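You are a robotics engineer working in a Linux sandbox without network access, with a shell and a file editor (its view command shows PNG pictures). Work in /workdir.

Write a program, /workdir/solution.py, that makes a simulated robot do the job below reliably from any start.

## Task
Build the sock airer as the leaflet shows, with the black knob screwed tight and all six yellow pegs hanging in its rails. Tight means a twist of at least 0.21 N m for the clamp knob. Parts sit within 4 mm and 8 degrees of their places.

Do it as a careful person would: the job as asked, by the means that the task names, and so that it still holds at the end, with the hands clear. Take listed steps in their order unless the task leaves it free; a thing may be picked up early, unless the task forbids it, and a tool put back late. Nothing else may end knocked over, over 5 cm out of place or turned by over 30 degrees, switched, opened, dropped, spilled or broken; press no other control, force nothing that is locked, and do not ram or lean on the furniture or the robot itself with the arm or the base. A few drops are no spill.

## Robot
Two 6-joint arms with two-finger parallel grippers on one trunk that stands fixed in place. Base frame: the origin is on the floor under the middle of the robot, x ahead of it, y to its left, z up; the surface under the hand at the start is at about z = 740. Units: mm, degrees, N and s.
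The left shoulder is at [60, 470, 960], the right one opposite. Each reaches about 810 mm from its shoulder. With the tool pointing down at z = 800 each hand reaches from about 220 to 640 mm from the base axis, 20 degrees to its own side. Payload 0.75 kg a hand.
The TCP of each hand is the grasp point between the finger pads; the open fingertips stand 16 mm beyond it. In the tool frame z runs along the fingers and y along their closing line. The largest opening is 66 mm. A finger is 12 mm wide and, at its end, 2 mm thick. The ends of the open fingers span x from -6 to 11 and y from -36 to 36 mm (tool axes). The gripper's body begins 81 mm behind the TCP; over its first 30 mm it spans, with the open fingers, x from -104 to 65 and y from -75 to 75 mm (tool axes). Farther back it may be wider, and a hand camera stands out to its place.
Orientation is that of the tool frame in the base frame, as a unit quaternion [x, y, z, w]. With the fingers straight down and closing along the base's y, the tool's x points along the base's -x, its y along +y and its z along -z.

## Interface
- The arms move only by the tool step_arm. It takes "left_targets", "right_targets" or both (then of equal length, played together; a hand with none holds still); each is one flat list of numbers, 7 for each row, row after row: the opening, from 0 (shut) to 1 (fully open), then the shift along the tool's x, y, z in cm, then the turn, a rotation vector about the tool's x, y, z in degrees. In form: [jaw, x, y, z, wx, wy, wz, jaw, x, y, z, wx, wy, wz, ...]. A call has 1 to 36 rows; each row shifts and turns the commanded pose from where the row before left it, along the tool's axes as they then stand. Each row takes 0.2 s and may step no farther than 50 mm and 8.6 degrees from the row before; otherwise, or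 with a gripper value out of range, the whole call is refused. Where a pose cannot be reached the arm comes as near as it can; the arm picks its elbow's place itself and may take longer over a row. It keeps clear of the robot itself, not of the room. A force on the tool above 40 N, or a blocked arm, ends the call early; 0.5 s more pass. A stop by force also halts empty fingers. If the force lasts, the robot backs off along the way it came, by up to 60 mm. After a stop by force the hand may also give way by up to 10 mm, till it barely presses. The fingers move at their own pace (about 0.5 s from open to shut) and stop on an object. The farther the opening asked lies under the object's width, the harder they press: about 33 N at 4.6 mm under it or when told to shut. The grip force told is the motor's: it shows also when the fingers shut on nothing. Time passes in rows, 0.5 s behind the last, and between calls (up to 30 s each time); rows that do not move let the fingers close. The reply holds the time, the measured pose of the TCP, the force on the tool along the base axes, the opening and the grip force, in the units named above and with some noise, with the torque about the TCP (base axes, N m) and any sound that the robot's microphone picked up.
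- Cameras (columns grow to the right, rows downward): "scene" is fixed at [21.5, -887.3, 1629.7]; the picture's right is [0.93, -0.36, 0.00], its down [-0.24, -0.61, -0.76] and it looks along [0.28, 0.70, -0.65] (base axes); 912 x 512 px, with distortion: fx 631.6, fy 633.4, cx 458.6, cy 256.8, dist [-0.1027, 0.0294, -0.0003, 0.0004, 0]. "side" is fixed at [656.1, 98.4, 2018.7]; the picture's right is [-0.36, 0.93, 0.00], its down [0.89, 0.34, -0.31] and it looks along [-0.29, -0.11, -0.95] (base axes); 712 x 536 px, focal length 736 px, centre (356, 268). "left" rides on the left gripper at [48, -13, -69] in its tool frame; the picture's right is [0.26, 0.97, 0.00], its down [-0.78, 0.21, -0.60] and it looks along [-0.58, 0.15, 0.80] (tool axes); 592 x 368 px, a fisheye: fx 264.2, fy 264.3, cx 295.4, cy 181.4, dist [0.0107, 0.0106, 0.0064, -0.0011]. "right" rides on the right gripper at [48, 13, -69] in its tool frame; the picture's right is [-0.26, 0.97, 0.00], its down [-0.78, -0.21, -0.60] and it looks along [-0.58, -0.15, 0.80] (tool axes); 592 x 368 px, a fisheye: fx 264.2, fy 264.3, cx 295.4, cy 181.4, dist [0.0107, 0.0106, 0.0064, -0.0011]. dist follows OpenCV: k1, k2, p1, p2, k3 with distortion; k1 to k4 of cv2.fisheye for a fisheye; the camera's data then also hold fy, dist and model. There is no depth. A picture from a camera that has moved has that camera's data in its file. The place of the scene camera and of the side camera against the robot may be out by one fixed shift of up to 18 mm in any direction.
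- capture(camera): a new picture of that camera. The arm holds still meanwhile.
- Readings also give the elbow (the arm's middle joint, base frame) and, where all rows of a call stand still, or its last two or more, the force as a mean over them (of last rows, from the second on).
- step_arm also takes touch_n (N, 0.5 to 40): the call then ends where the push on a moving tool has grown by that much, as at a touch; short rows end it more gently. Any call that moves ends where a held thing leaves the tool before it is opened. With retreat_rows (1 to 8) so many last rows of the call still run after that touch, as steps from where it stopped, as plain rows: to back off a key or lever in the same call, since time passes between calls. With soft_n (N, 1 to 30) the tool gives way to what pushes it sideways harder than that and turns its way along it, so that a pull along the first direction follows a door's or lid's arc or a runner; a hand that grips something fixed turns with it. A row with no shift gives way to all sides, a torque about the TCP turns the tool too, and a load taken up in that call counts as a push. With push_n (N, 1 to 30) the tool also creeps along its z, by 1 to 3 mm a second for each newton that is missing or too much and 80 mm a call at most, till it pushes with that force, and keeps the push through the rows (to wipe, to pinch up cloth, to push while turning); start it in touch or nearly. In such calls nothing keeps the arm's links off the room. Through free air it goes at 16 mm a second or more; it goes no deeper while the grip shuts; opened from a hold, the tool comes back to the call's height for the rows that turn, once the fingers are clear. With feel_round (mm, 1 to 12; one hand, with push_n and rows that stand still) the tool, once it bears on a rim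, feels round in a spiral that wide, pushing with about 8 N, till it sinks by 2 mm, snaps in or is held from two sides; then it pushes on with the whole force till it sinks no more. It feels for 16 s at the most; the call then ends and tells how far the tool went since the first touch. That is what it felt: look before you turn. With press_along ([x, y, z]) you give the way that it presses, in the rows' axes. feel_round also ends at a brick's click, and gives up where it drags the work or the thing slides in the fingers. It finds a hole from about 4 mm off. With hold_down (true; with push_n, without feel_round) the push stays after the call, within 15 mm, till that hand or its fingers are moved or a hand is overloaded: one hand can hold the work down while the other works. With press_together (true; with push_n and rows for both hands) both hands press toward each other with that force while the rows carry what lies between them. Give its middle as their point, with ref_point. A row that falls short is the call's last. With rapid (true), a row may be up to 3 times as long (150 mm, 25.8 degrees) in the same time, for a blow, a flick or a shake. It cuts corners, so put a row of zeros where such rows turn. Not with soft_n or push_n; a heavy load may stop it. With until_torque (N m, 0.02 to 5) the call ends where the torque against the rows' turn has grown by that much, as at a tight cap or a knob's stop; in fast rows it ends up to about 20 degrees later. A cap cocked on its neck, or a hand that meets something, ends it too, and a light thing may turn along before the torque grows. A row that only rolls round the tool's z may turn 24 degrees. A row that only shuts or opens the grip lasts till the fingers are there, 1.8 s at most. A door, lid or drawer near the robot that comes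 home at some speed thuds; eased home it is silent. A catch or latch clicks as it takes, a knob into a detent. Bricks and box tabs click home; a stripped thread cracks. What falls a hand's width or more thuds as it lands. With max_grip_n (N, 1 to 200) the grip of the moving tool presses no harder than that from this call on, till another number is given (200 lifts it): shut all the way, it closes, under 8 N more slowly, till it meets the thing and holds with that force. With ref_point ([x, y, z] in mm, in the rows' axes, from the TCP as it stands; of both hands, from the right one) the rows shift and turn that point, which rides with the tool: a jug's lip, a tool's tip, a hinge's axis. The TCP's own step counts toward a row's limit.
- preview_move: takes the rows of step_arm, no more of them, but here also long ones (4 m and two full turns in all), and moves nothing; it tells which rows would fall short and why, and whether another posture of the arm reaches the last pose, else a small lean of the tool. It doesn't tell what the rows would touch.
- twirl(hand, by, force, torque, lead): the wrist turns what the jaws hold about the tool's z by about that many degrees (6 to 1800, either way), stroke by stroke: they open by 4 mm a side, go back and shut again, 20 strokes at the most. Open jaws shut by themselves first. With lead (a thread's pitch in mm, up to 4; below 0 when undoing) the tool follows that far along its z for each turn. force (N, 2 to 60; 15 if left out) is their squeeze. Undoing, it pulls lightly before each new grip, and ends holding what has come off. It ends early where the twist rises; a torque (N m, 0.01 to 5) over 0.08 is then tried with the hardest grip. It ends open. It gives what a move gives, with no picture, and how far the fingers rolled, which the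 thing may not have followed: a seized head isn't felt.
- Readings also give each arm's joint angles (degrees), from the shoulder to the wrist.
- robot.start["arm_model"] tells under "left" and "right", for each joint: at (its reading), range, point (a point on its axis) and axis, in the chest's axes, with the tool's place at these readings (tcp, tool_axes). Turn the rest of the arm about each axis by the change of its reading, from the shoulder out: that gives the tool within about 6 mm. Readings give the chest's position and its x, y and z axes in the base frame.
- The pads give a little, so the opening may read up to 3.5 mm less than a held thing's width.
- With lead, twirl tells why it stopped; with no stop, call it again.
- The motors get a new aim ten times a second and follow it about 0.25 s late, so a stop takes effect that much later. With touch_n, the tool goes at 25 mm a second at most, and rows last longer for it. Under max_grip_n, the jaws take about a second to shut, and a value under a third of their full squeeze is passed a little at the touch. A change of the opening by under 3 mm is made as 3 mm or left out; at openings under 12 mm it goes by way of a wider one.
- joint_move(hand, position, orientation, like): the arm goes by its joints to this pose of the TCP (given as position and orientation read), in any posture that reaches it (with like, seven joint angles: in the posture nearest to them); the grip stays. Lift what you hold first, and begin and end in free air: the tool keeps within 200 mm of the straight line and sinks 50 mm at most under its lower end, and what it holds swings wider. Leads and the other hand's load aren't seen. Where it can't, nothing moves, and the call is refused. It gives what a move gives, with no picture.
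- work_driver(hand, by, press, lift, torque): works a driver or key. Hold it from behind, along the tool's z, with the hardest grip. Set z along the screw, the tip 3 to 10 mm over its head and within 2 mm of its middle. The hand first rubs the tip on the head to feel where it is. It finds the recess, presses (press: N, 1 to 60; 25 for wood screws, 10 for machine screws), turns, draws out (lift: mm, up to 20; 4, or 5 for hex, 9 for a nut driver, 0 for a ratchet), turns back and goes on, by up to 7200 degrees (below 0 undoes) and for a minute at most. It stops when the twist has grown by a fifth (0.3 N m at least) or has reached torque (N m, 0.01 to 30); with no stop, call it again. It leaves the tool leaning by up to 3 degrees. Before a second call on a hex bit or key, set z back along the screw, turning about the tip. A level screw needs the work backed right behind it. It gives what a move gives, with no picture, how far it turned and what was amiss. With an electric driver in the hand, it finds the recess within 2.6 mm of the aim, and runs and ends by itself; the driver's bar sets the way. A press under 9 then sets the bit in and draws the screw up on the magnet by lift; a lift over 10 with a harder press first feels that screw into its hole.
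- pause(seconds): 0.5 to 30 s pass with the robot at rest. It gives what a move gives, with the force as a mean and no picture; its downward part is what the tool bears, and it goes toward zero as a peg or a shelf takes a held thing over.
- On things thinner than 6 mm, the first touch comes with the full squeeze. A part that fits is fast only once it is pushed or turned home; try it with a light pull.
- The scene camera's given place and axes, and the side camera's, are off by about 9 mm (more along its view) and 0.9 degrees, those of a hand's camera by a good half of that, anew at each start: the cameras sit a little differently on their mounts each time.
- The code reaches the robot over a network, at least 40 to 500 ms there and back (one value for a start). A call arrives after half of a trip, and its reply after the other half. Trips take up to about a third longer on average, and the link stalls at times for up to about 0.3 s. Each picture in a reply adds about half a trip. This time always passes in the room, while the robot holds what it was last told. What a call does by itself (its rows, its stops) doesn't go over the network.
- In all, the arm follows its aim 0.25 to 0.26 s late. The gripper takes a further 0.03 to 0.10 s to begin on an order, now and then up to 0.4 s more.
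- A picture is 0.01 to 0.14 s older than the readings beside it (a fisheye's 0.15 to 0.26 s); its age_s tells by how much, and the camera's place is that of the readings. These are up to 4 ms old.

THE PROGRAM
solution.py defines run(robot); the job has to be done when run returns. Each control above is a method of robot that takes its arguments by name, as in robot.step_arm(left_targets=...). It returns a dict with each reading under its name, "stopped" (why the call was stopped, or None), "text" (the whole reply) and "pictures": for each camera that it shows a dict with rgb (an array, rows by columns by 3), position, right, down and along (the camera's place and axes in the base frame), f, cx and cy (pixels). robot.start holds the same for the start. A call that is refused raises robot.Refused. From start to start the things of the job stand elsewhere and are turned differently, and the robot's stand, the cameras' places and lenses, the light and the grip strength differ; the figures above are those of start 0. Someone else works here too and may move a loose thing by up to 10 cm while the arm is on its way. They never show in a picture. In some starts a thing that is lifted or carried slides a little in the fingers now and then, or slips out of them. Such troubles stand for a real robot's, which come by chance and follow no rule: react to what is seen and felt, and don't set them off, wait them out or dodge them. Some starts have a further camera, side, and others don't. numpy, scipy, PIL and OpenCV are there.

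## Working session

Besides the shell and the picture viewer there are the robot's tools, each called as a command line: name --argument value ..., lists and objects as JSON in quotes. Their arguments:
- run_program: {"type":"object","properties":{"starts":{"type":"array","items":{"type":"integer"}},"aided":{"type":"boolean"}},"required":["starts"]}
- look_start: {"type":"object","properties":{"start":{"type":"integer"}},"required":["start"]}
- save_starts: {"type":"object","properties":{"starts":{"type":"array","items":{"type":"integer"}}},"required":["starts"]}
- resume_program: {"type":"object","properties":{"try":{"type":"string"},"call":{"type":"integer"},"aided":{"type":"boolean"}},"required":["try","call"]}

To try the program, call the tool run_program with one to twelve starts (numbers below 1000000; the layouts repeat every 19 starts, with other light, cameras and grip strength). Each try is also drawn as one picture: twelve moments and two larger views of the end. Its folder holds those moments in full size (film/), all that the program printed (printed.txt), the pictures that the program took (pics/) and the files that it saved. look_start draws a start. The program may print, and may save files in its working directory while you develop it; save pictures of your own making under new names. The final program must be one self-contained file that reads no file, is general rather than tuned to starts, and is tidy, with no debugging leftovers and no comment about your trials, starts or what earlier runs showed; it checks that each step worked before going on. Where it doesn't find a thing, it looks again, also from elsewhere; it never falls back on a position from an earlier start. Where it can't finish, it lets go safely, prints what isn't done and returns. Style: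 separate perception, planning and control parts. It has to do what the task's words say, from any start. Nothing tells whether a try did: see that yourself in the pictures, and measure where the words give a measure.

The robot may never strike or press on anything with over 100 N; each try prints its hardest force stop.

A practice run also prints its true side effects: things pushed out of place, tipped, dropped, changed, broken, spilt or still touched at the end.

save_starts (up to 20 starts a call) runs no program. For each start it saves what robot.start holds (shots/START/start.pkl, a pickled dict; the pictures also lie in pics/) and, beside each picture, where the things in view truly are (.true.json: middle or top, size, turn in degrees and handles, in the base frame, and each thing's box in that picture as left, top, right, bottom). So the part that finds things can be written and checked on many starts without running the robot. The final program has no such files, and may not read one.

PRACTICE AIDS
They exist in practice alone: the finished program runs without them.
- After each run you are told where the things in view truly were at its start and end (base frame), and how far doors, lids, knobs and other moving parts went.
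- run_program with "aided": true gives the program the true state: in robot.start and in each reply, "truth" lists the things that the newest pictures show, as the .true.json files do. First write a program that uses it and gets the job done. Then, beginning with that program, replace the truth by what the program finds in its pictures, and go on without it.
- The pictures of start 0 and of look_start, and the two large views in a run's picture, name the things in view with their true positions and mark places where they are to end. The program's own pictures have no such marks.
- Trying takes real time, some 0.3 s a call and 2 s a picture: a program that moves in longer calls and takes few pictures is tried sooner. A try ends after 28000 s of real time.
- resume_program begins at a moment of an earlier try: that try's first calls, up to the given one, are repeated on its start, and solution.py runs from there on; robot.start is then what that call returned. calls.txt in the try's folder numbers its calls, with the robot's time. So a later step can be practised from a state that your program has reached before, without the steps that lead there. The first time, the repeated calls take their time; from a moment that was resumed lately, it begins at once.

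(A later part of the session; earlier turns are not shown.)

```bash
cd /workdir; cat src/f_grasps.py src/g_control.py
```

```text
# ======================================================================================
# Planning: grasps, moves, and the site to build on
# ======================================================================================

Grasp = collections.namedtuple("Grasp", "pose width opening")
Move = collections.namedtuple("Move", "cost side thing grasp goal")

BACK_OFF, TABLE_RISE = 45.0, 30.0
TABLE_WEIGHT, SEAT_WEIGHT, RELAY_COST, DEAD_END = 0.5, 1.5, 3.0, 60.0

# For each kind: the points where the pads may go, the turns that bring y onto a closing direction, and the widths there.
RAIL_GRIPS = ([(x, 0, 9) for x in (28, -28, 40, -40)], [*turn("z", [0, 180]), *ON_SIDE @ turn("z", [0, 180])], (25, 25, 18, 18))
GRIPS = {
    "base": ([(0, 0, 36)], SQUARE, 32),
    "post": ([(0, 0, 135), (0, 0, 100), (0, 0, 65)], SQUARE, 18),
    "hub": ([(0, 0, 8)], SQUARE, 54),
    "white rail": RAIL_GRIPS,
    "red rail": RAIL_GRIPS,
    "disc": ([(0, 0, 7.5)], ROUND, 49.5),
    "knob": ([(0, 0, 13)], ROUND, 31),
    "peg": ([(0, 0, 58)], SQUARE, (18, 20)),
}
# How far above its seat a part is brought.
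RISE = {"base": 0, "post": 48, "hub": 64, "white rail": 52, "red rail": 52, "disc": 34, "knob": 22, "peg": 62}
# The tilts of the tool for seating a part; the camera has to see the foot of one that goes into a hole.
SEATING_TILTS = {"post": (-15, 0), "peg": (-30, 7.5)}


@functools.cache
def grasps_of(kind):
    """Tool poses in the thing's frame, their tilts, how much each is disliked, and the widths."""
    points, closings, widths = GRIPS[kind]
    ways, grasps = zip(closings, np.resize(widths, len(closings))), []
    for (rank, point), (closing, width), tilt in itertools.product(enumerate(points), ways, np.arange(-180, 180, 7.5)):
        pose = shift(*point) @ closing @ POINTING_DOWN @ turn("y", tilt) @ shift(*-PAD)
        pose = pose @ shift(z=-2.0 * (kind in INSERTED and abs(tilt) > 30))
        lowest = carry(pose, np.array(finger_section(16, 0, 0, 0)))[:, 2].min()
        dislike = 0.4 * (rank // 2 if "rail" in kind else rank)
        grasps.append((shift(z=max(0, 2.5 - lowest)) @ pose, tilt, dislike, width))
    return [np.array(column) for column in zip(*grasps)]


def make_grasp(kind, index):
    poses, _, _, widths = grasps_of(kind)
    return Grasp(poses[index], widths[index], min(widths.max() + 13, 66))


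def rise_of(thing):
    """How far a thing has to be lifted to come free."""
    return TABLE_RISE if thing.lowest() < TABLE_Z + 3 else RISE[thing.kind]


def strain(model, tools, rise):
    """How awkward it is for an arm to work at tool poses and above them; inf where it cannot."""
    joints = model.joints(np.array([tools, shift(z=rise) @ tools, tools @ shift(z=-BACK_OFF)]))
    margin = joint_margin(joints).min(0)
    excess = [(75 - joints[..., 2].min(0)) / 14, (joints[0, ..., 2] - 115) / 14, (np.abs(joints[0, ..., 3]) - 25) / 25,
              angle_between(tools[..., :3, 2], -Z) / 25]
    camera_on_top = tools[..., 2, 0] > 0.05
    cost = (np.maximum(excess, 0) ** 2).sum(0) + 8 / (np.abs(margin) + 3) + 0.6 * camera_on_top
    return np.where((margin > 1) & (np.abs(joints - joints[0]).max((0, -1)) < 40), cost, np.inf)


def handling_costs(model, thing, obstacles, rise, allowed=True):
    """For each grasp, the cost of taking or leaving the thing where it is; inf where impossible."""
    tools = thing.pose_in_grip() @ grasps_of(thing.kind)[0]
    costs = np.where(allowed, strain(model, tools, rise), np.inf)
    able = np.isfinite(costs)
    if able.any():
        tools = tools[able]
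        stations = [shift(z=rise * k) @ tools for k in (0, 0.3, 0.6, 1)] + [tools @ shift(z=-BACK_OFF * k) for k in (0.4, 1)]
        body = Body(model, make_grasp(thing.kind, 0).opening)
        room = body.clearance(obstacles.plus(thing), np.nan_to_num(model.joints(np.array(stations))))
        lowest = room.min(0)
        costs[able] += np.where(lowest > 0, 10 / (np.abs(lowest) + 2) + 8 / (np.abs(room[[3, 5]].min(0)) + 2), np.inf)
    return costs


def taking_costs(models, thing, obstacles):
    """The cost of taking the thing, for each arm and grasp."""
    others, dislike = obstacles.without(thing), grasps_of(thing.kind)[2]
    return np.array([TABLE_WEIGHT * handling_costs(models[side], thing, others, rise_of(thing)) + dislike for side in SIDES])


def fit_for_seating(kind):
    """Which grasps of a part will do for seating it."""
    low, high = SEATING_TILTS.get(kind, (-60, 60))
    poses, tilts, _, _ = grasps_of(kind)
    return (low <= tilts) & (tilts <= high) & (np.abs(poses[:, 2, 1]) < 0.1)


def seating_costs(models, seats, obstacles):
    """The cost of seating a part, for each seat, arm and grasp."""
    kind = seats[0].kind
    return SEAT_WEIGHT * np.array([[handling_costs(models[side], Thing(kind, seat.pose()), obstacles, RISE[kind], fit_for_seating(kind))
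                                    for side in SIDES] for seat in seats])


def cheapest(costs, thing, goals):
    """The move that belongs to the least of costs given for each goal, arm and grasp."""
    goal, side, grasp = np.unravel_index(costs.argmin(), costs.shape)
    return Move(costs.min(), SIDES[side], thing, make_grasp(thing.kind, grasp), goals[goal])


def free_places(thing, obstacles, rests, count):
    """Up to `count` poses of the thing on free parts of the table, and how crowded or unsteady each is."""
    room, rng, draws = FloorRoom(obstacles), np.random.default_rng(0), 25000
    spots = rng.choice(np.append(room.places(20, 1), [room.origin], 0), draws)
    poses = shift(*spots.T) @ turn("z", rng.uniform(0, 360, draws)) @ rng.choice(rests, draws)
    gaps = room.at(carry(poses, thing.shape.edges[::len(thing.shape.edges) // 30, 0])).min(1)
    free = np.nonzero(gaps > 10)[0][:count]
    is_tall = np.ptp(carry(poses[free], thing.shape.corners)[..., 2], axis=1) > 100
    is_tipped = (poses[free, 2, 2] < 0.9) & (thing.kind != "post")
    return poses[free], 40 / np.minimum(gaps[free], 45) + 12 * is_tall + 3 * is_tipped


def rough_costs(model, places, grasps, *surroundings):
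    """Costs of handling a thing on the table that mind only the wrist's room, for each set of obstacles, place and grasp."""
    costs = np.full((len(surroundings), len(places), len(grasps)), np.inf, np.float32)
    wrists = carry(places, carry(grasps, Z[None] * -WRIST_TO_TCP)[:, 0]) - SHOULDERS[model.side]
    closing, pointing = (places[:, 2, :3] @ grasps[:, :3, axis].T for axis in (1, 2))
    pairs = np.argwhere((np.abs(closing) < 0.2) & (pointing < -0.35) & (length(wrists) < 610))
    for place, grasp in (chunk.T for chunk in np.array_split(pairs, len(pairs) // 5000 + 1) if len(chunk)):
        tools = places[place] @ grasps[grasp]
        strains = TABLE_WEIGHT * strain(model, tools, TABLE_RISE)
        for row, obstacles in zip(costs, surroundings):
            room = obstacles.clearance(carry(tools, np.outer([-110, -160, -210], Z)), np.full(3, 48.0))
            row[place, grasp] = np.where(room > 0, strains, np.inf)
    return costs


def best_relay(models, thing, seating, now, later):
    """The best way to put the thing down elsewhere, given the costs of seating it and the obstacles then.

    It may take up to two more such moves before the thing can be seated.
    """
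    taking = taking_costs(models, thing, now)
    now, later = now.without(thing), later.without(thing)
    grasps, _, dislike, _ = grasps_of(thing.kind)
    rests = resting_poses(thing.kind)[:3 if thing.kind == "post" or thing.pose[2, 2] < 0.9 else 1]
    places, awkwardness = free_places(thing, now.plus(*later.things), rests, 500000 // len(grasps))
    best = Move(np.inf, None, thing, None, None)
    if not len(places) or np.isinf(taking).all():
        return best
    rough = np.stack([rough_costs(models[side], places, grasps, now, later) for side in SIDES], 2)
    onward = seating + dislike
    for _ in range(2):
        from_place = (rough[1] + onward).min((1, 2)) + awkwardness
        onward = np.minimum(seating, (rough[0] + from_place[:, None, None]).min(0) + 2 * RELAY_COST) + dislike
    onward = np.where(taking < 9, seating + dislike, onward)

    def total(putting, retaking):
        rest = np.minimum((retaking + onward).min((-1, -2)), DEAD_END + np.minimum(putting.min(-1), 9).sum(-1))
        return taking + putting + rest[..., None, None] + RELAY_COST

    outlook = total(*rough).min((1, 2)) + awkwardness
    for tried in range(100):
        if outlook.min() + tried / 8 >= best.cost:
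            break
        k = outlook.argmin()
        exact = [[handling_costs(models[side], Thing(thing.kind, places[k]), obstacles, TABLE_RISE, np.isfinite(costs[k, s]))
                  for s, side in enumerate(SIDES)] for obstacles, costs in zip((now, later), rough)]
        move = cheapest(total(*TABLE_WEIGHT * np.array(exact))[None] + awkwardness[k], thing, places[[k]])
        best = move if move.cost < best.cost else best
        outlook += np.exp(-length(places[:, :2, 3] - places[k, :2, 3]) / 15) / 2
        outlook[k] = np.inf
    return best


def place_for_load(model, load, opening, obstacles):
    """A free place where an arm can put down what it holds, however it holds it; None if there is none."""
    places, awkwardness = free_places(load, obstacles, resting_poses(load.kind)[:3], 5000)
    costs = rough_costs(model, places, inverse(load.pose)[None], obstacles)[0, :, 0] + awkwardness
    for k in np.argsort(costs)[:min(200, np.isfinite(costs).sum())]:
        tool = places[k] @ inverse(load.pose)
        stations = np.array([tool, shift(z=TABLE_RISE) @ tool, tool @ shift(z=-BACK_OFF)])
        if Body(model, opening).clearance(obstacles, model.joints(stations)).min() > 0:
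            return places[k]
    return None


def places_to_look_from(models, point, obstacles):
    """Arms and joint angles that show a point closely from up to three sides."""
    rng, chosen = np.random.default_rng(0), []
    turns = turn("z", rng.uniform(0, 360, 400)) @ turn("y", rng.uniform(0, 45, 400)) @ turn("z", rng.uniform(0, 360, 400))
    tools = shift(*point) @ turns @ POINTING_DOWN @ shift(25, 0, -rng.uniform(90, 150, 400))
    for side, model in models.items():
        costs = strain(model, tools, 0)
        able = np.nonzero(costs < 12)[0]
        clear = Body(model, 66).clearance(obstacles, model.joints(tools[able])) > 12 if len(able) else []
        chosen += [(costs[k], side, model.joints(tools[k])) for k in able[clear]]
    looks, sights = [], []
    for _, side, joints in sorted(chosen, key=lambda entry: entry[0]):
        sight = models[side].camera(joints)[:3, 3] - point
        if len(looks) < 3 and all(angle_between(sight, other) > 30 for other in sights):
            looks.append((side, joints))
            sights.append(sight)
    return looks


def pair_up(models, things, seatings, obstacles):
    """Shares the things among the seats. Gives for each pair the cost of the direct move, the thing and the seat."""
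    takings = [taking_costs(models, thing, obstacles) for thing in things]
    costs = np.array([[min((taking + seating).min(), DEAD_END + min(taking.min(), 9)) for seating in seatings] for taking in takings])
    return [(costs[row, column], things[row], column) for row, column in zip(*linear_sum_assignment(costs))]


def way_of_base(start, goal):
    """Poses of the base as it slides straight from one pose to another."""
    steps = np.linspace(0, 1, int(gap(start, goal)[0] / 20) + 2)
    yaw = heading((inverse(start) @ goal)[:3, 0])
    return shift(*np.outer(steps, goal[:3, 3] - start[:3, 3]).T) @ start @ turn("z", steps * yaw)


def best_slide(models, base, site, obstacles):
    """The best arm and grasp to slide the base to the site."""
    goals = np.array([goal for goal in site @ symmetries("base") if gap(base.pose, goal)[1] < 80])
    others = obstacles.without(base)
    costs = [[np.mean([handling_costs(models[side], Thing("base", pose), others, 0) for pose in way_of_base(base.pose, goal)], 0)
              + gap(base.pose, goal)[1] / 30 for side in SIDES] for goal in goals]
    return cheapest(np.array(costs), base, goals)


def lies_in_way(thing, places):
    """Whether the base would touch the thing, for each way (... x n x 2) that its middle may take."""
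    outline = carry(thing.pose, thing.shape.edges[::3, 0])[:, :2]
    return length(places[..., None, :] - outline).min((-1, -2)) < BASE_RADIUS + 8


def rank_sites(models, base, loose, fixed):
    """Poses for the base, the best first: all seats are easy to reach, and little has to be cleared away."""
    room, start = FloorRoom(fixed), base.pose[:2, 3]
    places = room.places(BASE_RADIUS + 4, 2)
    places = np.concatenate([[start], places[length(places - start) < 260]])
    ways = start + (places - start)[:, None] * np.linspace(0, 1, 12)[:, None]
    is_open = room.at(ways).min(1) >= min(BASE_RADIUS + 4, room.at(start) - 2)
    places, ways = places[is_open], ways[is_open]
    costs = length(places - start) / 60 + 6 / (room.at(places) - BASE_RADIUS + 1).clip(2)
    costs += sum(lies_in_way(thing, ways) * RELAY_COST * (1 + thing.shape.radius / 100) for thing in loose)
    sites = shift(*places.T, TABLE_Z)[:, None] @ turn("z", np.arange(0, 180, 15))
    costs = costs[:, None]
    for part in AIRER[1:]:
        grasps, tilts, dislike, _ = grasps_of(part.kind)
        grasps = grasps[np.isin(tilts, (0,) if part.kind == "knob" else (0, -15, -30, -45)) & (dislike == 0) & fit_for_seating(part.kind)]
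        tools = part.pose @ grasps[::1 + 2 * (len(grasps) > 50)]
        middle = np.mean([thing.middle() for thing in loose if thing.kind == part.kind] or [base.middle()], 0)
        handover = RELAY_COST * (6 if part.shape.radius > 60 else 1)
        strains = {side: np.stack([strain(models[side], sites[:, k, None] @ tools, RISE[part.kind]).min(1) for k in range(12)], 1)
                   for side in SIDES}
        costs = costs + np.min([SEAT_WEIGHT * strains[side] + handover * (length((middle - SHOULDERS[side])[:2]) > 640)
                                for side in SIDES], 0).clip(0, DEAD_END)
    return sites.reshape(-1, 4, 4)[np.argsort(costs.ravel())]


# ======================================================================================
# Control: one arm
# ======================================================================================

TAP = 0.65  # Degrees by which the shoulder leads when it presses lightly.


class Trouble(Exception):
    """A step did not go as planned, and the table has to be looked over again."""


class Rethink(Exception):
    """A step was broken off because things are known to be other than planned."""


class Arm:
    """Sends an arm its rows, keeps track of the commanded pose and makes up for the joints' lag."""

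    def __init__(self, robot, side):
        self.robot, self.side, self.model = robot, side, ArmModel(side)
        self.jaw = 1.0
        self.load = self.grasp = self.origin = None
        self.drift = np.eye(4)
        self.lag_found = np.zeros((2, 6))
        self.rising = np.full(6, 0.5)
        self.read(robot.start)
        self.first_picture = robot.start["pictures"][side]
        self.camera_mount = inverse(self.reading) @ camera_pose(self.first_picture)
        self.take_over(self.joints)

    def read(self, reply):
        """Takes the readings from a reply; the tool's pose refines the rounded joint angles."""
        self.reading = pose_of(Rotation.from_quat(reply[self.side + "_orientation"]).as_matrix(), reply[self.side + "_position"])
        angles = np.delete(reply[self.side + "_joint angles"], 2) * (MIRROR if self.side == "left" else 1)
        here, *moved = link_frames(SHOULDERS[self.side], angles + np.eye(7, 6, -1) * 0.03)[2]
        misfit, *slopes = to_twist(inverse(here) @ np.array([self.reading, *moved])) / np.repeat([0.15, 0.08], 3)
        slopes = np.array(slopes)
        self.joints = angles + 0.03 * np.linalg.solve(slopes @ slopes.T + np.eye(6), slopes @ misfit)
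        self.opening = reply[self.side + "_width"]
        self.force = np.array(reply[self.side + "_ft_force"])
        self.torque = np.array(reply[self.side + "_torque"])
        return reply

    def tool(self):
        """Where the tool is, with the drift from the model that the last picture showed."""
        return self.drift @ self.model.tool(self.joints)

    def take_over(self, command):
        """Sets the commanded pose anew, so that the rows to come start from a known one."""
        pose = link_frames(SHOULDERS[self.side], command)[2]
        self.read(self.robot.joint_move(hand=self.side, position=pose[:3, 3].tolist(),
                                        orientation=Rotation.from_matrix(pose[:3, :3]).as_quat().tolist()))
        self.command = command

    def relax(self):
        """Commands the arm to stay where it is, pressing on nothing."""
        self.rising[:] = 0.5
        self.take_over(self.joints + self.lags(self.joints, 0.5))

    def lags(self, joints, rising):
        """How far each joint's command must lead it; `rising` is 1 as its angle rises, 0 as it falls."""
        reach = length(link_frames(np.zeros(3), joints)[1][:2, 3])
        down, up = self.lag_found + [[-0.15, 0.1 - 0.0056 * reach, -0.7, -0.2, -0.4, -0.2],
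                                     [0.15, 0.7 - 0.0021 * reach, 0.3, 0.2, 0.15, 0.2]]
        return down + (up - down) * rising

    def play(self, commands, **options):
        """Plays joint commands, one for each row. Returns why they were stopped, or None."""
        for first in range(0, len(commands), 36):
            chunk = np.array([self.command, *commands[first:first + 36]])
            poses = link_frames(SHOULDERS[self.side], chunk)[2]
            steps = to_twist(inverse(poses[:-1]) @ poses[1:]) * [0.1, 0.1, 0.1, 1, 1, 1]
            rows = np.insert(steps, 0, self.jaw, axis=1).round(6).ravel().tolist()
            reply = self.read(self.robot.step_arm(**{self.side + "_targets": rows}, **options))
            self.command = chunk[-1]
            if reply["stopped"] or "push_n" in options:
                self.relax()
            if self.load and self.opening < self.grasp.width - 6:
                kind, self.load = self.load.kind, None
                raise Trouble(f"the {kind} has slipped out of the fingers")
            if reply["stopped"]:
                return reply["stopped"]
        return None

    def follow(self, path, pace=35.0, learn=True, **options):
        """Moves through the joint angles of a path, by at most `pace` mm a row, easing in at its end.

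        What the joints fall short by is added to their lags; `learn` may also name single joints for that.
        """
        corners = np.array([self.joints, *path])
        if joint_margin(corners[1:]).min() < -6:
            raise Trouble("a pose is out of reach")
        passed = np.append(0, np.cumsum(travel(corners[:-1], corners[1:]) + 1e-6))
        marks, step = [passed[-1]], min(pace, 3.0)
        while marks[0] > step:
            marks.insert(0, marks[0] - step)
            step = min(pace, 1.8 * step)
        marks = np.union1d(marks, passed[1:]) if len(path) < 6 else np.array(marks)
        wanted = np.stack([np.interp(marks, passed, column) for column in corners.T], 1)
        commands, turned = [self.command], self.joints.copy()
        for joints in wanted:
            moved = np.abs(joints - turned) > 0.04
            self.rising = np.where(moved, joints > turned, self.rising)
            turned = np.where(moved, joints, turned)
            commands += small_steps(commands[-1], joints + self.lags(joints, self.rising))
        stopped = self.play(commands[1:], **options)
        if not stopped:
            self.lag_found += 0.8 * learn * np.clip(corners[-1] - self.joints, -0.8, 0.8) * [self.rising == 0, self.rising == 1]
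        return stopped

    def glide(self, *goals, pace=8.0, **options):
        """Moves the tool along straight lines through the poses."""
        poses = inverse(self.drift) @ np.array([self.tool(), *goals])
        return self.follow(np.concatenate([straight_path(self.model, a, b) for a, b in zip(poses, poses[1:])]), pace, **options)

    def approach(self, start, goal):
        """Comes to the goal by way of `start`, with every joint taking a run-up from one side.

        The same approach falls short in the same way, so a second one is more exact than the first.
        """
        first, last = self.model.joints(inverse(self.drift) @ np.array([start, goal]))
        run_up = np.where(first - last > -0.2, 1, -1) * np.maximum(np.abs(first - last), 0.6)
        return self.follow([last + run_up, last], 8.0)

    def swings(self, point):
        """For each base axis, the turns of waist, shoulder and wrist pitch that move a point of the tool 1 mm along it.

        Also the turns that roll the tool by a degree and leave that point in place.
        """
        used = np.eye(6)[[0, 1, 4, 5]]
        here, *moved = carry(self.model.tool(self.joints + [0 * used[0], *used]), point[None])[:, 0]
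        swings = np.linalg.solve(np.array(moved[:3]) - here, used[:3])
        return swings, used[3] - (moved[3] - here) @ swings

    def tap(self, joints, ease):
        """Presses down lightly with the shoulder, aims the other joints at some angles, and tells whether the hand sank.

        Waist and wrist are too soft to drag anything; with `ease` the shoulder lets up first, so that they can follow.
        """
        is_shoulder, before = np.arange(6) == 1, self.joints[1]
        self.rising = np.where(is_shoulder, 1.0, 0.5)
        pressing = np.where(is_shoulder, before + TAP, joints) + self.lags(joints, self.rising)
        eased = np.where(is_shoulder, before + self.lags(joints, 0.3), pressing)
        unhindered(self.play([eased] * (3 if ease else 0) + [pressing] * 2))
        return self.joints[1] - before > TAP / 3.5

    def roll(self, angle, pace, **options):
        """Turns the last joint alone to an angle, by `pace` degrees a row."""
        goal = np.append(self.command[:5], angle)
        return self.play(np.linspace(self.command, goal, int(abs(angle - self.command[5]) / pace) + 2)[1:], **options)

    def set_opening(self, opening, **options):
        self.jaw = float(np.clip(opening / 66, 0, 1))
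        self.play([self.command] * 2, **options)

    def look(self):
        picture = self.robot.capture(camera=self.side)["pictures"][self.side]
        joints = solve_joints(SHOULDERS[self.side], camera_pose(picture) @ inverse(self.camera_mount))
        return View(picture, self.model, joints, self.opening)

    def imagine(self, joints):
        """A view that tells what would be in sight at other joint angles."""
        view = View(self.first_picture, self.model, joints, self.opening)
        if self.load:
            view.hidden |= view.covered_by(Thing(self.load.kind, view.tool @ self.load.pose).hulls())
        return view


def camera_pose(picture):
    axes = np.array([picture["right"], picture["down"], picture["along"]]).T
    return pose_of(Rotation.from_matrix(axes).as_matrix(), picture["position"])


def small_steps(start, goal):
    """Joint commands from one to another, close enough together for single rows."""
    distance, angle = gap(*link_frames(np.zeros(3), np.array([start, goal]))[2])
    return list(np.linspace(start, goal, int(max(distance / 42, angle / 7.5)) + 2)[1:])
```

```bash
cd /workdir; cat src/h_skills.py src/i_seating.py
```

```text
# ======================================================================================
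# Control: taking things and putting them down
# ======================================================================================

PARKED = np.array([5.0, -25.0, 110.0, 0.0, 90.0, 0.0])
PEG_WIDTH_DIVIDE = 18.05  # The opening reads less than this on the narrow side of a peg's head, more on the wide one.


def mirrored(joints, side):
    """Joint angles given for the left arm, for either arm."""
    return np.array(joints, float) * (MIRROR if side == "right" else 1)


def unhindered(stopped):
    if stopped:
        raise Trouble(stopped)


def travel_to(arm, world, joints):
    arm.drift = np.eye(4)
    if joint_margin(joints) < -3:
        raise Trouble("a pose is out of reach")
    body = Body(arm.model, max(arm.opening, 66 * arm.jaw), arm.load)
    path = plan_path(body, world.obstacles(), arm.joints, joints)
    if path is None:
        raise Trouble("there is no clear path")
    unhindered(arm.follow(path[1:], 22 if arm.load else 36, learn=False))


def park(arm, world):
    if travel(arm.joints, mirrored(PARKED, arm.side)) > 60:
        travel_to(arm, world, mirrored(PARKED, arm.side))


def close_in(arm, goal, tolerance):
    for _ in range(3):
        unhindered(arm.glide(goal))
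        if gap(arm.tool(), goal)[0] < tolerance or arm.force[2] > 14:
            break


def look_at(arm, world, thing):
    """Corrects what is known of a loose thing by a close look."""
    view, before = arm.look(), thing.pose
    support = see_loose(view, thing, world.things)
    TRACE("look at", thing.kind, support, to_twist(inverse(before) @ thing.pose), view=view, things=world.things)
    if support < DOUBTFUL:
        thing.pose = before
        raise Trouble(f"the {thing.kind} is not where it was")


def grip(arm, world, thing, grasp):
    """Closes the fingers on a thing, after a close look at it."""
    planned = thing.pose_in_grip() @ grasp.pose
    arm.jaw = grasp.opening / 66
    travel_to(arm, world, arm.model.joints(planned @ shift(z=-BACK_OFF)))
    unhindered(arm.glide(planned @ shift(z=15 - BACK_OFF)))
    look_at(arm, world, thing)
    tool = thing.pose_in_grip() @ grasp.pose
    distance, angle = gap(planned, tool)
    if distance > 8 or angle > 12:
        raise Rethink(f"the {thing.kind} lies differently")
    close_in(arm, tool @ shift(z=-8), 2)
    unhindered(arm.glide(tool))
    offset = to_twist(inverse(arm.tool()) @ tool)
    arm.set_opening(0)
    TRACE("gripped", thing.kind, arm.opening, grasp.width, offset)
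    if not -3.6 < arm.opening - grasp.width < 2:
        withdraw(arm, grasp.opening)
        raise Trouble(f"the fingers missed the {thing.kind}")
    if thing.kind == "peg" and (arm.opening > PEG_WIDTH_DIVIDE) != (grasp.width > 19):
        withdraw(arm, grasp.opening)
        thing.pose = thing.pose @ turn("z", 90)
        raise Rethink("the peg lies the other way round")
    world.things.remove(thing)
    arm.origin = thing.pose
    arm.load, arm.grasp = Thing(thing.kind, from_twist(offset * [1, 0, 1, 0, 1, 0]) @ inverse(grasp.pose)), grasp


def pick(arm, world, thing, grasp):
    grip(arm, world, thing, grasp)
    unhindered(arm.glide(shift(z=rise_of(thing)) @ arm.tool(), learn=False))


def withdraw(arm, opening):
    arm.set_opening(opening)
    arm.glide(arm.tool() @ shift(z=-BACK_OFF), pace=12, learn=False)


def let_go(arm, world):
    thing, arm.load = Thing(arm.load.kind, arm.tool() @ arm.load.pose), None
    world.things.append(thing)
    withdraw(arm, arm.grasp.opening)
    return thing


def hold_at(arm, pose):
    """The pose of the tool that has the held thing at a pose."""
    return pose @ inverse(arm.load.pose)


def miss(arm, pose):
    """The twist from a pose to that of the held thing."""
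    return to_twist(inverse(pose) @ arm.tool() @ arm.load.pose)


def put_down(arm, world, goal):
    travel_to(arm, world, arm.model.joints(hold_at(arm, shift(z=rise_of(Thing(arm.load.kind, goal))) @ goal)))
    view = arm.look()
    see_held(view, arm.load)
    TRACE("over place", view=view, things=[Thing(arm.load.kind, view.tool @ arm.load.pose)])
    close_in(arm, hold_at(arm, shift(z=8) @ goal), 2)
    arm.glide(hold_at(arm, shift(z=-1.5) @ goal), pace=4, learn=False)
    TRACE("down", miss(arm, goal))
    thing = let_go(arm, world)
    thing.pose = shift(*(thing.middle() - carry(goal, thing.shape.middle[None])[0])[:2]) @ goal
    look_at(arm, world, thing)


def slide_base(arm, world, base, grasp, goal):
    """Drags the base over the table, taking some of its weight."""
    grip(arm, world, base, grasp)
    way = way_of_base(base.pose, goal)
    ahead = shift(*4 * unit(goal[:3, 3] - base.pose[:3, 3]))
    stopped = arm.glide(*hold_at(arm, shift(z=16) @ np.array([*way, ahead @ goal])), pace=4, learn=False)
    TRACE("slid", stopped, miss(arm, goal), arm.force)
    arm.relax()
    base = let_go(arm, world)
    base.pose = felt = shift(*base.pose[:2, 3], TABLE_Z) @ turn("z", heading(base.pose[:3, 0]))
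    look_at(arm, world, base)
    turned = to_twist(inverse(felt) @ base.pose)[5]
    base.pose = base.pose @ turn("z", -np.clip(0.7 * turned, -2, 2))


def empty_hand(arm, world):
    """Puts down whatever the hand holds, and gets the hand clear of the things."""
    if arm.load and arm.load.kind == "base":
        arm.relax()
        let_go(arm, world)
    elif arm.load:
        held = Thing(arm.load.kind, arm.tool() @ arm.load.pose)
        if Body(arm.model, arm.opening, arm.load).clearance(world.obstacles(), arm.joints) < 3:
            arm.glide(shift(z=rise_of(held)) @ arm.tool(), learn=False)
        place = place_for_load(arm.model, arm.load, arm.grasp.opening, world.obstacles())
        put_down(arm, world, arm.origin if place is None else place)
    elif Body(arm.model, arm.opening).clearance(world.obstacles(), arm.joints) < 5:
        withdraw(arm, min(arm.opening + 13, 66) if arm.jaw == 0 else arm.opening)


def drop_load(arm, world):
    if arm.load:
        let_go(arm, world)


# ======================================================================================
# Control: seating the parts and screwing the knob tight
# ======================================================================================

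# How much a part leans while it finds its hole, and how far inside the hole its lowest corner is aimed.
LEAN, INSET = {"post": 4.5, "peg": 7.0}, {"post": 3.0, "peg": 2.0}
# The steps of edging it on: how far past the hole's corner it is aimed, and how much it is twisted.
EDGING = {"post": [(-1.7, 0), (-0.4, 0), (0.9, 0), (2.2, 0), (3.4, 0), (4, 1.5), (4.5, -1.5), (5, 3), (5.5, -3), (6, 0)],
          "peg": [(1.25 * k - 0.75, 0) for k in range(8)]}
TIGHT, FIRM = 0.25, 0.32


def watch_load(arm, view):
    if arm.load and see_held(view, arm.load) < DOUBTFUL - 0.1:
        TRACE("lost", view=view, things=[Thing(arm.load.kind, view.tool @ arm.load.pose)])
        raise Trouble(f"the {arm.load.kind} is not to be seen in the fingers")


def glance(arm, world, schedule):
    """Takes a picture, and corrects by it the held part, the tower, and where the hand is.

    Returns the view, how much of the tower should be in sight, and whether it was found.
    """
    view = arm.look()
    watch_load(arm, view)
    in_sight = tower_in_sight([view], world.tower, world.things).sum()
    support = see_tower([view], world.tower, world.things, schedule) if in_sight > 15 else 0.0
    if support > DOUBTFUL:
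        arm.drift = view.tool @ inverse(arm.model.tool(view.joints))
    TRACE("watch", in_sight, support, to_twist(inverse(arm.model.tool(view.joints)) @ view.tool)[:3], np.array([heading(t.pose[:3, 0]) for t in stack_of(world.tower)][:5]), view=view, things=list(world.tower.values()) + ([Thing(arm.load.kind, view.tool @ arm.load.pose)] if arm.load else []))
    return view, in_sight, support > DOUBTFUL


def watch_tower(arm, world, schedule=NARROW):
    """A glance at the tower, which may tell nothing if the fingers and their load hide most of it."""
    view, in_sight, is_found = glance(arm, world, schedule)
    if in_sight > 120 and not is_found:
        raise Trouble("the airer is not where it was")
    return view


def watch_hole(arm, world, seat):
    """Corrects where the hand is by the edges round a hole alone."""
    view, mouth = arm.look(), seat.pose(ENTRY[seat.kind])[:3, 3]
    view.camera, view.tool = arm.drift @ view.camera, arm.drift @ view.tool
    height = carry(view.tool, arm.load.pose[None, :3, 3])[0, 2]
    watch_load(arm, view)
    holder, support = see_detail(view, seat.anchor, mouth, 34, world.things)
    if support > DOUBTFUL:
        sight = (view.camera[:3, 3] - mouth) / (view.camera[2, 3] - mouth[2])
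        arm.drift = seat.anchor.pose @ inverse(holder) @ arm.drift
        arm.drift = shift(*sight * (height - (arm.tool() @ arm.load.pose)[2, 3])) @ arm.drift
    TRACE("hole", support, miss(arm, seat.pose(ENTRY[seat.kind])), view=view, things=[Thing(seat.anchor.kind, holder), Thing(arm.load.kind, view.tool @ arm.load.pose)])


def look_past_load(arm, world, seat):
    """Brings the held part near its seat, where it hides little of the tower, and looks; if need be from elsewhere too."""
    offsets = np.array(list(itertools.product((0, 22, -22, 45, -45), (0, 22, -22, 45, -45), (0, 20))))
    joints = arm.model.joints(shift(*offsets.T) @ hold_at(arm, seat.pose(ENTRY[seat.kind] + 18)))
    room = Body(arm.model, arm.opening, arm.load).clearance(world.obstacles(), np.nan_to_num(joints))
    merits = np.full(len(joints), -np.inf)
    for k in np.nonzero((joint_margin(joints) > 1) & (room > 3))[0]:
        in_sight = tower_in_sight([arm.imagine(joints[k])], world.tower, world.things)
        merits[k] = np.log(np.sqrt(np.minimum(in_sight, 100)).sum() + 1) - length(offsets[k]) / 110
    for _ in range(3):
        k = merits.argmax()
        travel_to(arm, world, joints[k])
        TRACE("look past", offsets[k], merits[k])
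        if glance(arm, world, WIDE)[2]:
            return
        merits[length(offsets - offsets[k]) < 35] -= 1
    raise Trouble("the airer is not where it was")


def hover(arm, place, tolerance, look):
    """Brings the held part to `place(6)`, just over the point of first touch, and checks that by looks."""
    for is_looking in (True, True, False, False):
        unhindered(arm.approach(hold_at(arm, place(18)), hold_at(arm, place(6))))
        if is_looking:
            look()
        TRACE("hover", miss(arm, place(6)))
        if length(miss(arm, place(6))[:2]) < tolerance:
            break


def start_on_stud(arm, world, seat, attempt):
    """Lowers the part straight over the post's tip, and tells whether it went on. Later attempts aim a little to one side."""
    entry = ENTRY[seat.kind]
    aside = shift(*turn("z", 137 * attempt)[:3, 0] * 1.2 * (attempt > 1))
    hover(arm, lambda height: seat.pose(entry + height) @ aside, 0.9, lambda: watch_tower(arm, world))
    for depth, least in ((7, 2), (13, 8))[:1 if seat.kind == "knob" else 2]:
        arm.glide(shift(z=-miss(arm, seat.pose(entry - depth))[2]) @ arm.tool(), pace=4, learn=False)
        watch_tower(arm, world, WIDE)
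        TRACE("sunk", miss(arm, seat.pose(entry)), arm.force)
        if miss(arm, seat.pose(entry))[2] > -least:
            return False
    return True


def leaning(kind, corner):
    """The turn that makes one corner of an upright part's foot its lowest."""
    return from_twist(np.array([0, 0, 0, -corner[1], corner[0], 0]) * LEAN[kind])


def ranked_corners(arm, world, mouth):
    """The corners of a hole, the best first to edge a part toward.

    The wrist should not swing the part downward, and the airer has least play outward and clockwise.
    """
    outward = unit((mouth[:3, 3] - SHOULDERS[arm.side]) * [1, 1, 0])
    spoke = (mouth[:3, 3] - world.tower[0].pose[:3, 3]) * [1, 1, 0]

    def cost(corner):
        tool, way = hold_at(arm, mouth @ leaning(arm.load.kind, corner)), mouth[:3, :3] @ corner
        rise = way @ outward * (tool[:3, 2] @ outward)
        return min(strain(arm.model, tool, 20), 30) + 6 * max(-rise, 0) + 3 * (way @ spoke < -20) + 3 * (np.cross(spoke, way)[2] > 20)

    return sorted((X + Y, X - Y, Y - X, -X - Y), key=cost)


def start_in_hole(arm, world, seat, attempt):
    """Dips the leaning part's lowest corner into the hole, and edges it to the hole's corner. Tells whether it sank in."""
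    kind = seat.kind
    corner, inset = ranked_corners(arm, world, seat.pose(ENTRY[kind]))[attempt // 2 % 3], INSET[kind] + attempt % 2
    hover(arm, lambda height: seat.pose(ENTRY[kind] + height + 1) @ shift(*-inset * corner) @ leaning(kind, corner), 1.3,
          lambda: watch_hole(arm, world, seat) if kind == "peg" else watch_tower(arm, world))
    mouth, aim = seat.pose(ENTRY[kind]), arm.joints
    swings, spin = arm.swings(arm.load.pose[:3, 3])
    first, steps, is_blocked = miss(arm, mouth)[2], [(-inset, 0), *EDGING[kind]], False
    for _ in range(20):
        offset, steps = miss(arm, mouth)[:3], steps[is_blocked:]
        if offset[2] < -4.2 or offset @ corner > 10 or not steps:
            break
        way = mouth[:3, :3] @ ((inset + steps[0][0]) * corner + (offset[2] - first - 2) * Z)
        is_blocked = not arm.tap(aim + way @ swings + steps[0][1] * spin, is_blocked)
        TRACE("tap", steps[0], miss(arm, mouth)[:3] * (corner + Z), miss(arm, mouth)[5], shoulder_torque(arm), arm.joints - aim)
    if miss(arm, mouth)[2] > -3.6:
        return False
    arm.drift = mouth @ from_twist(miss(arm, mouth) * [-0.5, -0.5, 0, 0, 0, -1]) @ inverse(mouth) @ arm.drift
    for depth in (10, 16):
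        arm.glide(hold_at(arm, mouth @ shift(z=-depth)), pace=4, learn=False)
        TRACE("upright", miss(arm, mouth), shoulder_torque(arm))
        if miss(arm, mouth)[2] > 4.5 - depth:
            return False
    return True


def insert(arm, world, seat):
    """Seats the held part, lets go of it, and makes sure that it is home."""
    entry = ENTRY[seat.kind]
    look_past_load(arm, world, seat)
    for attempt in range(4 if seat.kind == "post" else 7):
        entered = (start_in_hole if seat.kind in INSERTED else start_on_stud)(arm, world, seat, attempt)
        TRACE("RESULT", seat.kind, seat.index, attempt, entered, arm.side, arm.joints.round())
        if entered:
            break
        arm.glide(shift(z=12 - miss(arm, seat.pose(entry))[2]) @ arm.tool(), learn=False)
        watch_tower(arm, world, WIDE)
    else:
        if seat.kind == "knob":  # Its two ends look alike, so it may be upside down.
            arm.load.pose = arm.load.turned_over()
        raise Trouble(f"the {seat.kind} does not go in")
    if seat.kind != "knob":
        arm.glide(hold_at(arm, seat.pose(1 if seat.kind == "peg" else -2)), pace=4, learn=False)
        TRACE("lowered", miss(arm, seat.pose()), arm.force)
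        arm.relax()
    part = let_go(arm, world)
    part.pose = seat.pose(6 * (seat.kind == "knob"))
    view = watch_tower(arm, world, WIDE)
    lift, support = see_lift([view], part, seat.pose(), entry, world.things)
    TRACE("SEATED", seat.kind, lift, support, view=view, things=[part])
    if support < DOUBTFUL:
        raise Trouble(f"the {seat.kind} is not in its seat")
    if not is_home(seat.kind, lift):
        raise Trouble(f"the {seat.kind} is stuck above its seat")
    world.add(part, seat)


def over_knob(arm, world, height):
    """The upright pose of the tool that has the pads at a height over the disc, with the hand turned far back."""
    centre = carry(world.tower[POST].pose @ within_holder(KNOB), Z[None] * (height + PAD[2]))[0]
    tool = shift(*centre) @ POINTING_DOWN
    return tool @ turn("z", -140 - arm.model.joints(tool)[5])


def fresh_grip(arm, angle):
    arm.set_opening(44)
    arm.roll(angle, 23)
    arm.set_opening(0)
    if abs(arm.opening - GRIPS["knob"][2]) > 3.6:
        raise Trouble("the fingers missed the knob")


def tighten(arm, idle):
    """Turns the knob on slowly, with new grips in case one slips, and returns the greatest twist beyond that of a free turn."""
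    twist = 0.0
    for angle in (-60, -38, -16):
        fresh_grip(arm, angle)
        for _ in range(4):
            arm.roll(arm.command[5] + 3, 1)
            twist = max(twist, abs(arm.torque[2]) - idle)
            TRACE("tighten", arm.joints[5], arm.torque[2], idle, arm.opening)
            if twist > FIRM:
                return twist
    return twist


def screw_knob(arm, world):
    """Runs the knob down its thread stroke by stroke, tightens it, and makes sure that it lies on the disc."""
    arm.jaw = 44 / 66
    travel_to(arm, world, arm.model.joints(over_knob(arm, world, 42)))
    for _ in range(2):
        watch_tower(arm, world, WIDE)
        unhindered(arm.approach(over_knob(arm, world, 34), over_knob(arm, world, 15)))
    TRACE("over knob", to_twist(inverse(over_knob(arm, world, 15)) @ arm.tool()))
    arm.relax()
    idle, twist = [], 0.0
    for _ in range(14):
        fresh_grip(arm, -150)
        stopped = arm.roll(150, 12, until_torque=0.15)
        TRACE("stroke", stopped, arm.opening, arm.joints[5], arm.torque, to_twist(inverse(over_knob(arm, world, 15)) @ arm.tool())[:3])
        if stopped:
            twist = tighten(arm, np.median(idle or [0.05]))
        else:
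            idle.append(abs(arm.torque[2]))
        if twist > TIGHT:
            break
    withdraw(arm, 44)
    knob, seat = world.tower[KNOB], world.seats(KNOB)[0]
    view = watch_tower(arm, world, WIDE)
    lift, support = see_lift([view], Thing("knob", knob.pose), seat.pose(), ENTRY["knob"], world.obstacles().without(knob).things)
    TRACE("KNOB", twist, lift, support)
    if twist <= TIGHT or lift > KNOB_HOME:
        raise Trouble("the knob is not screwed home")
```

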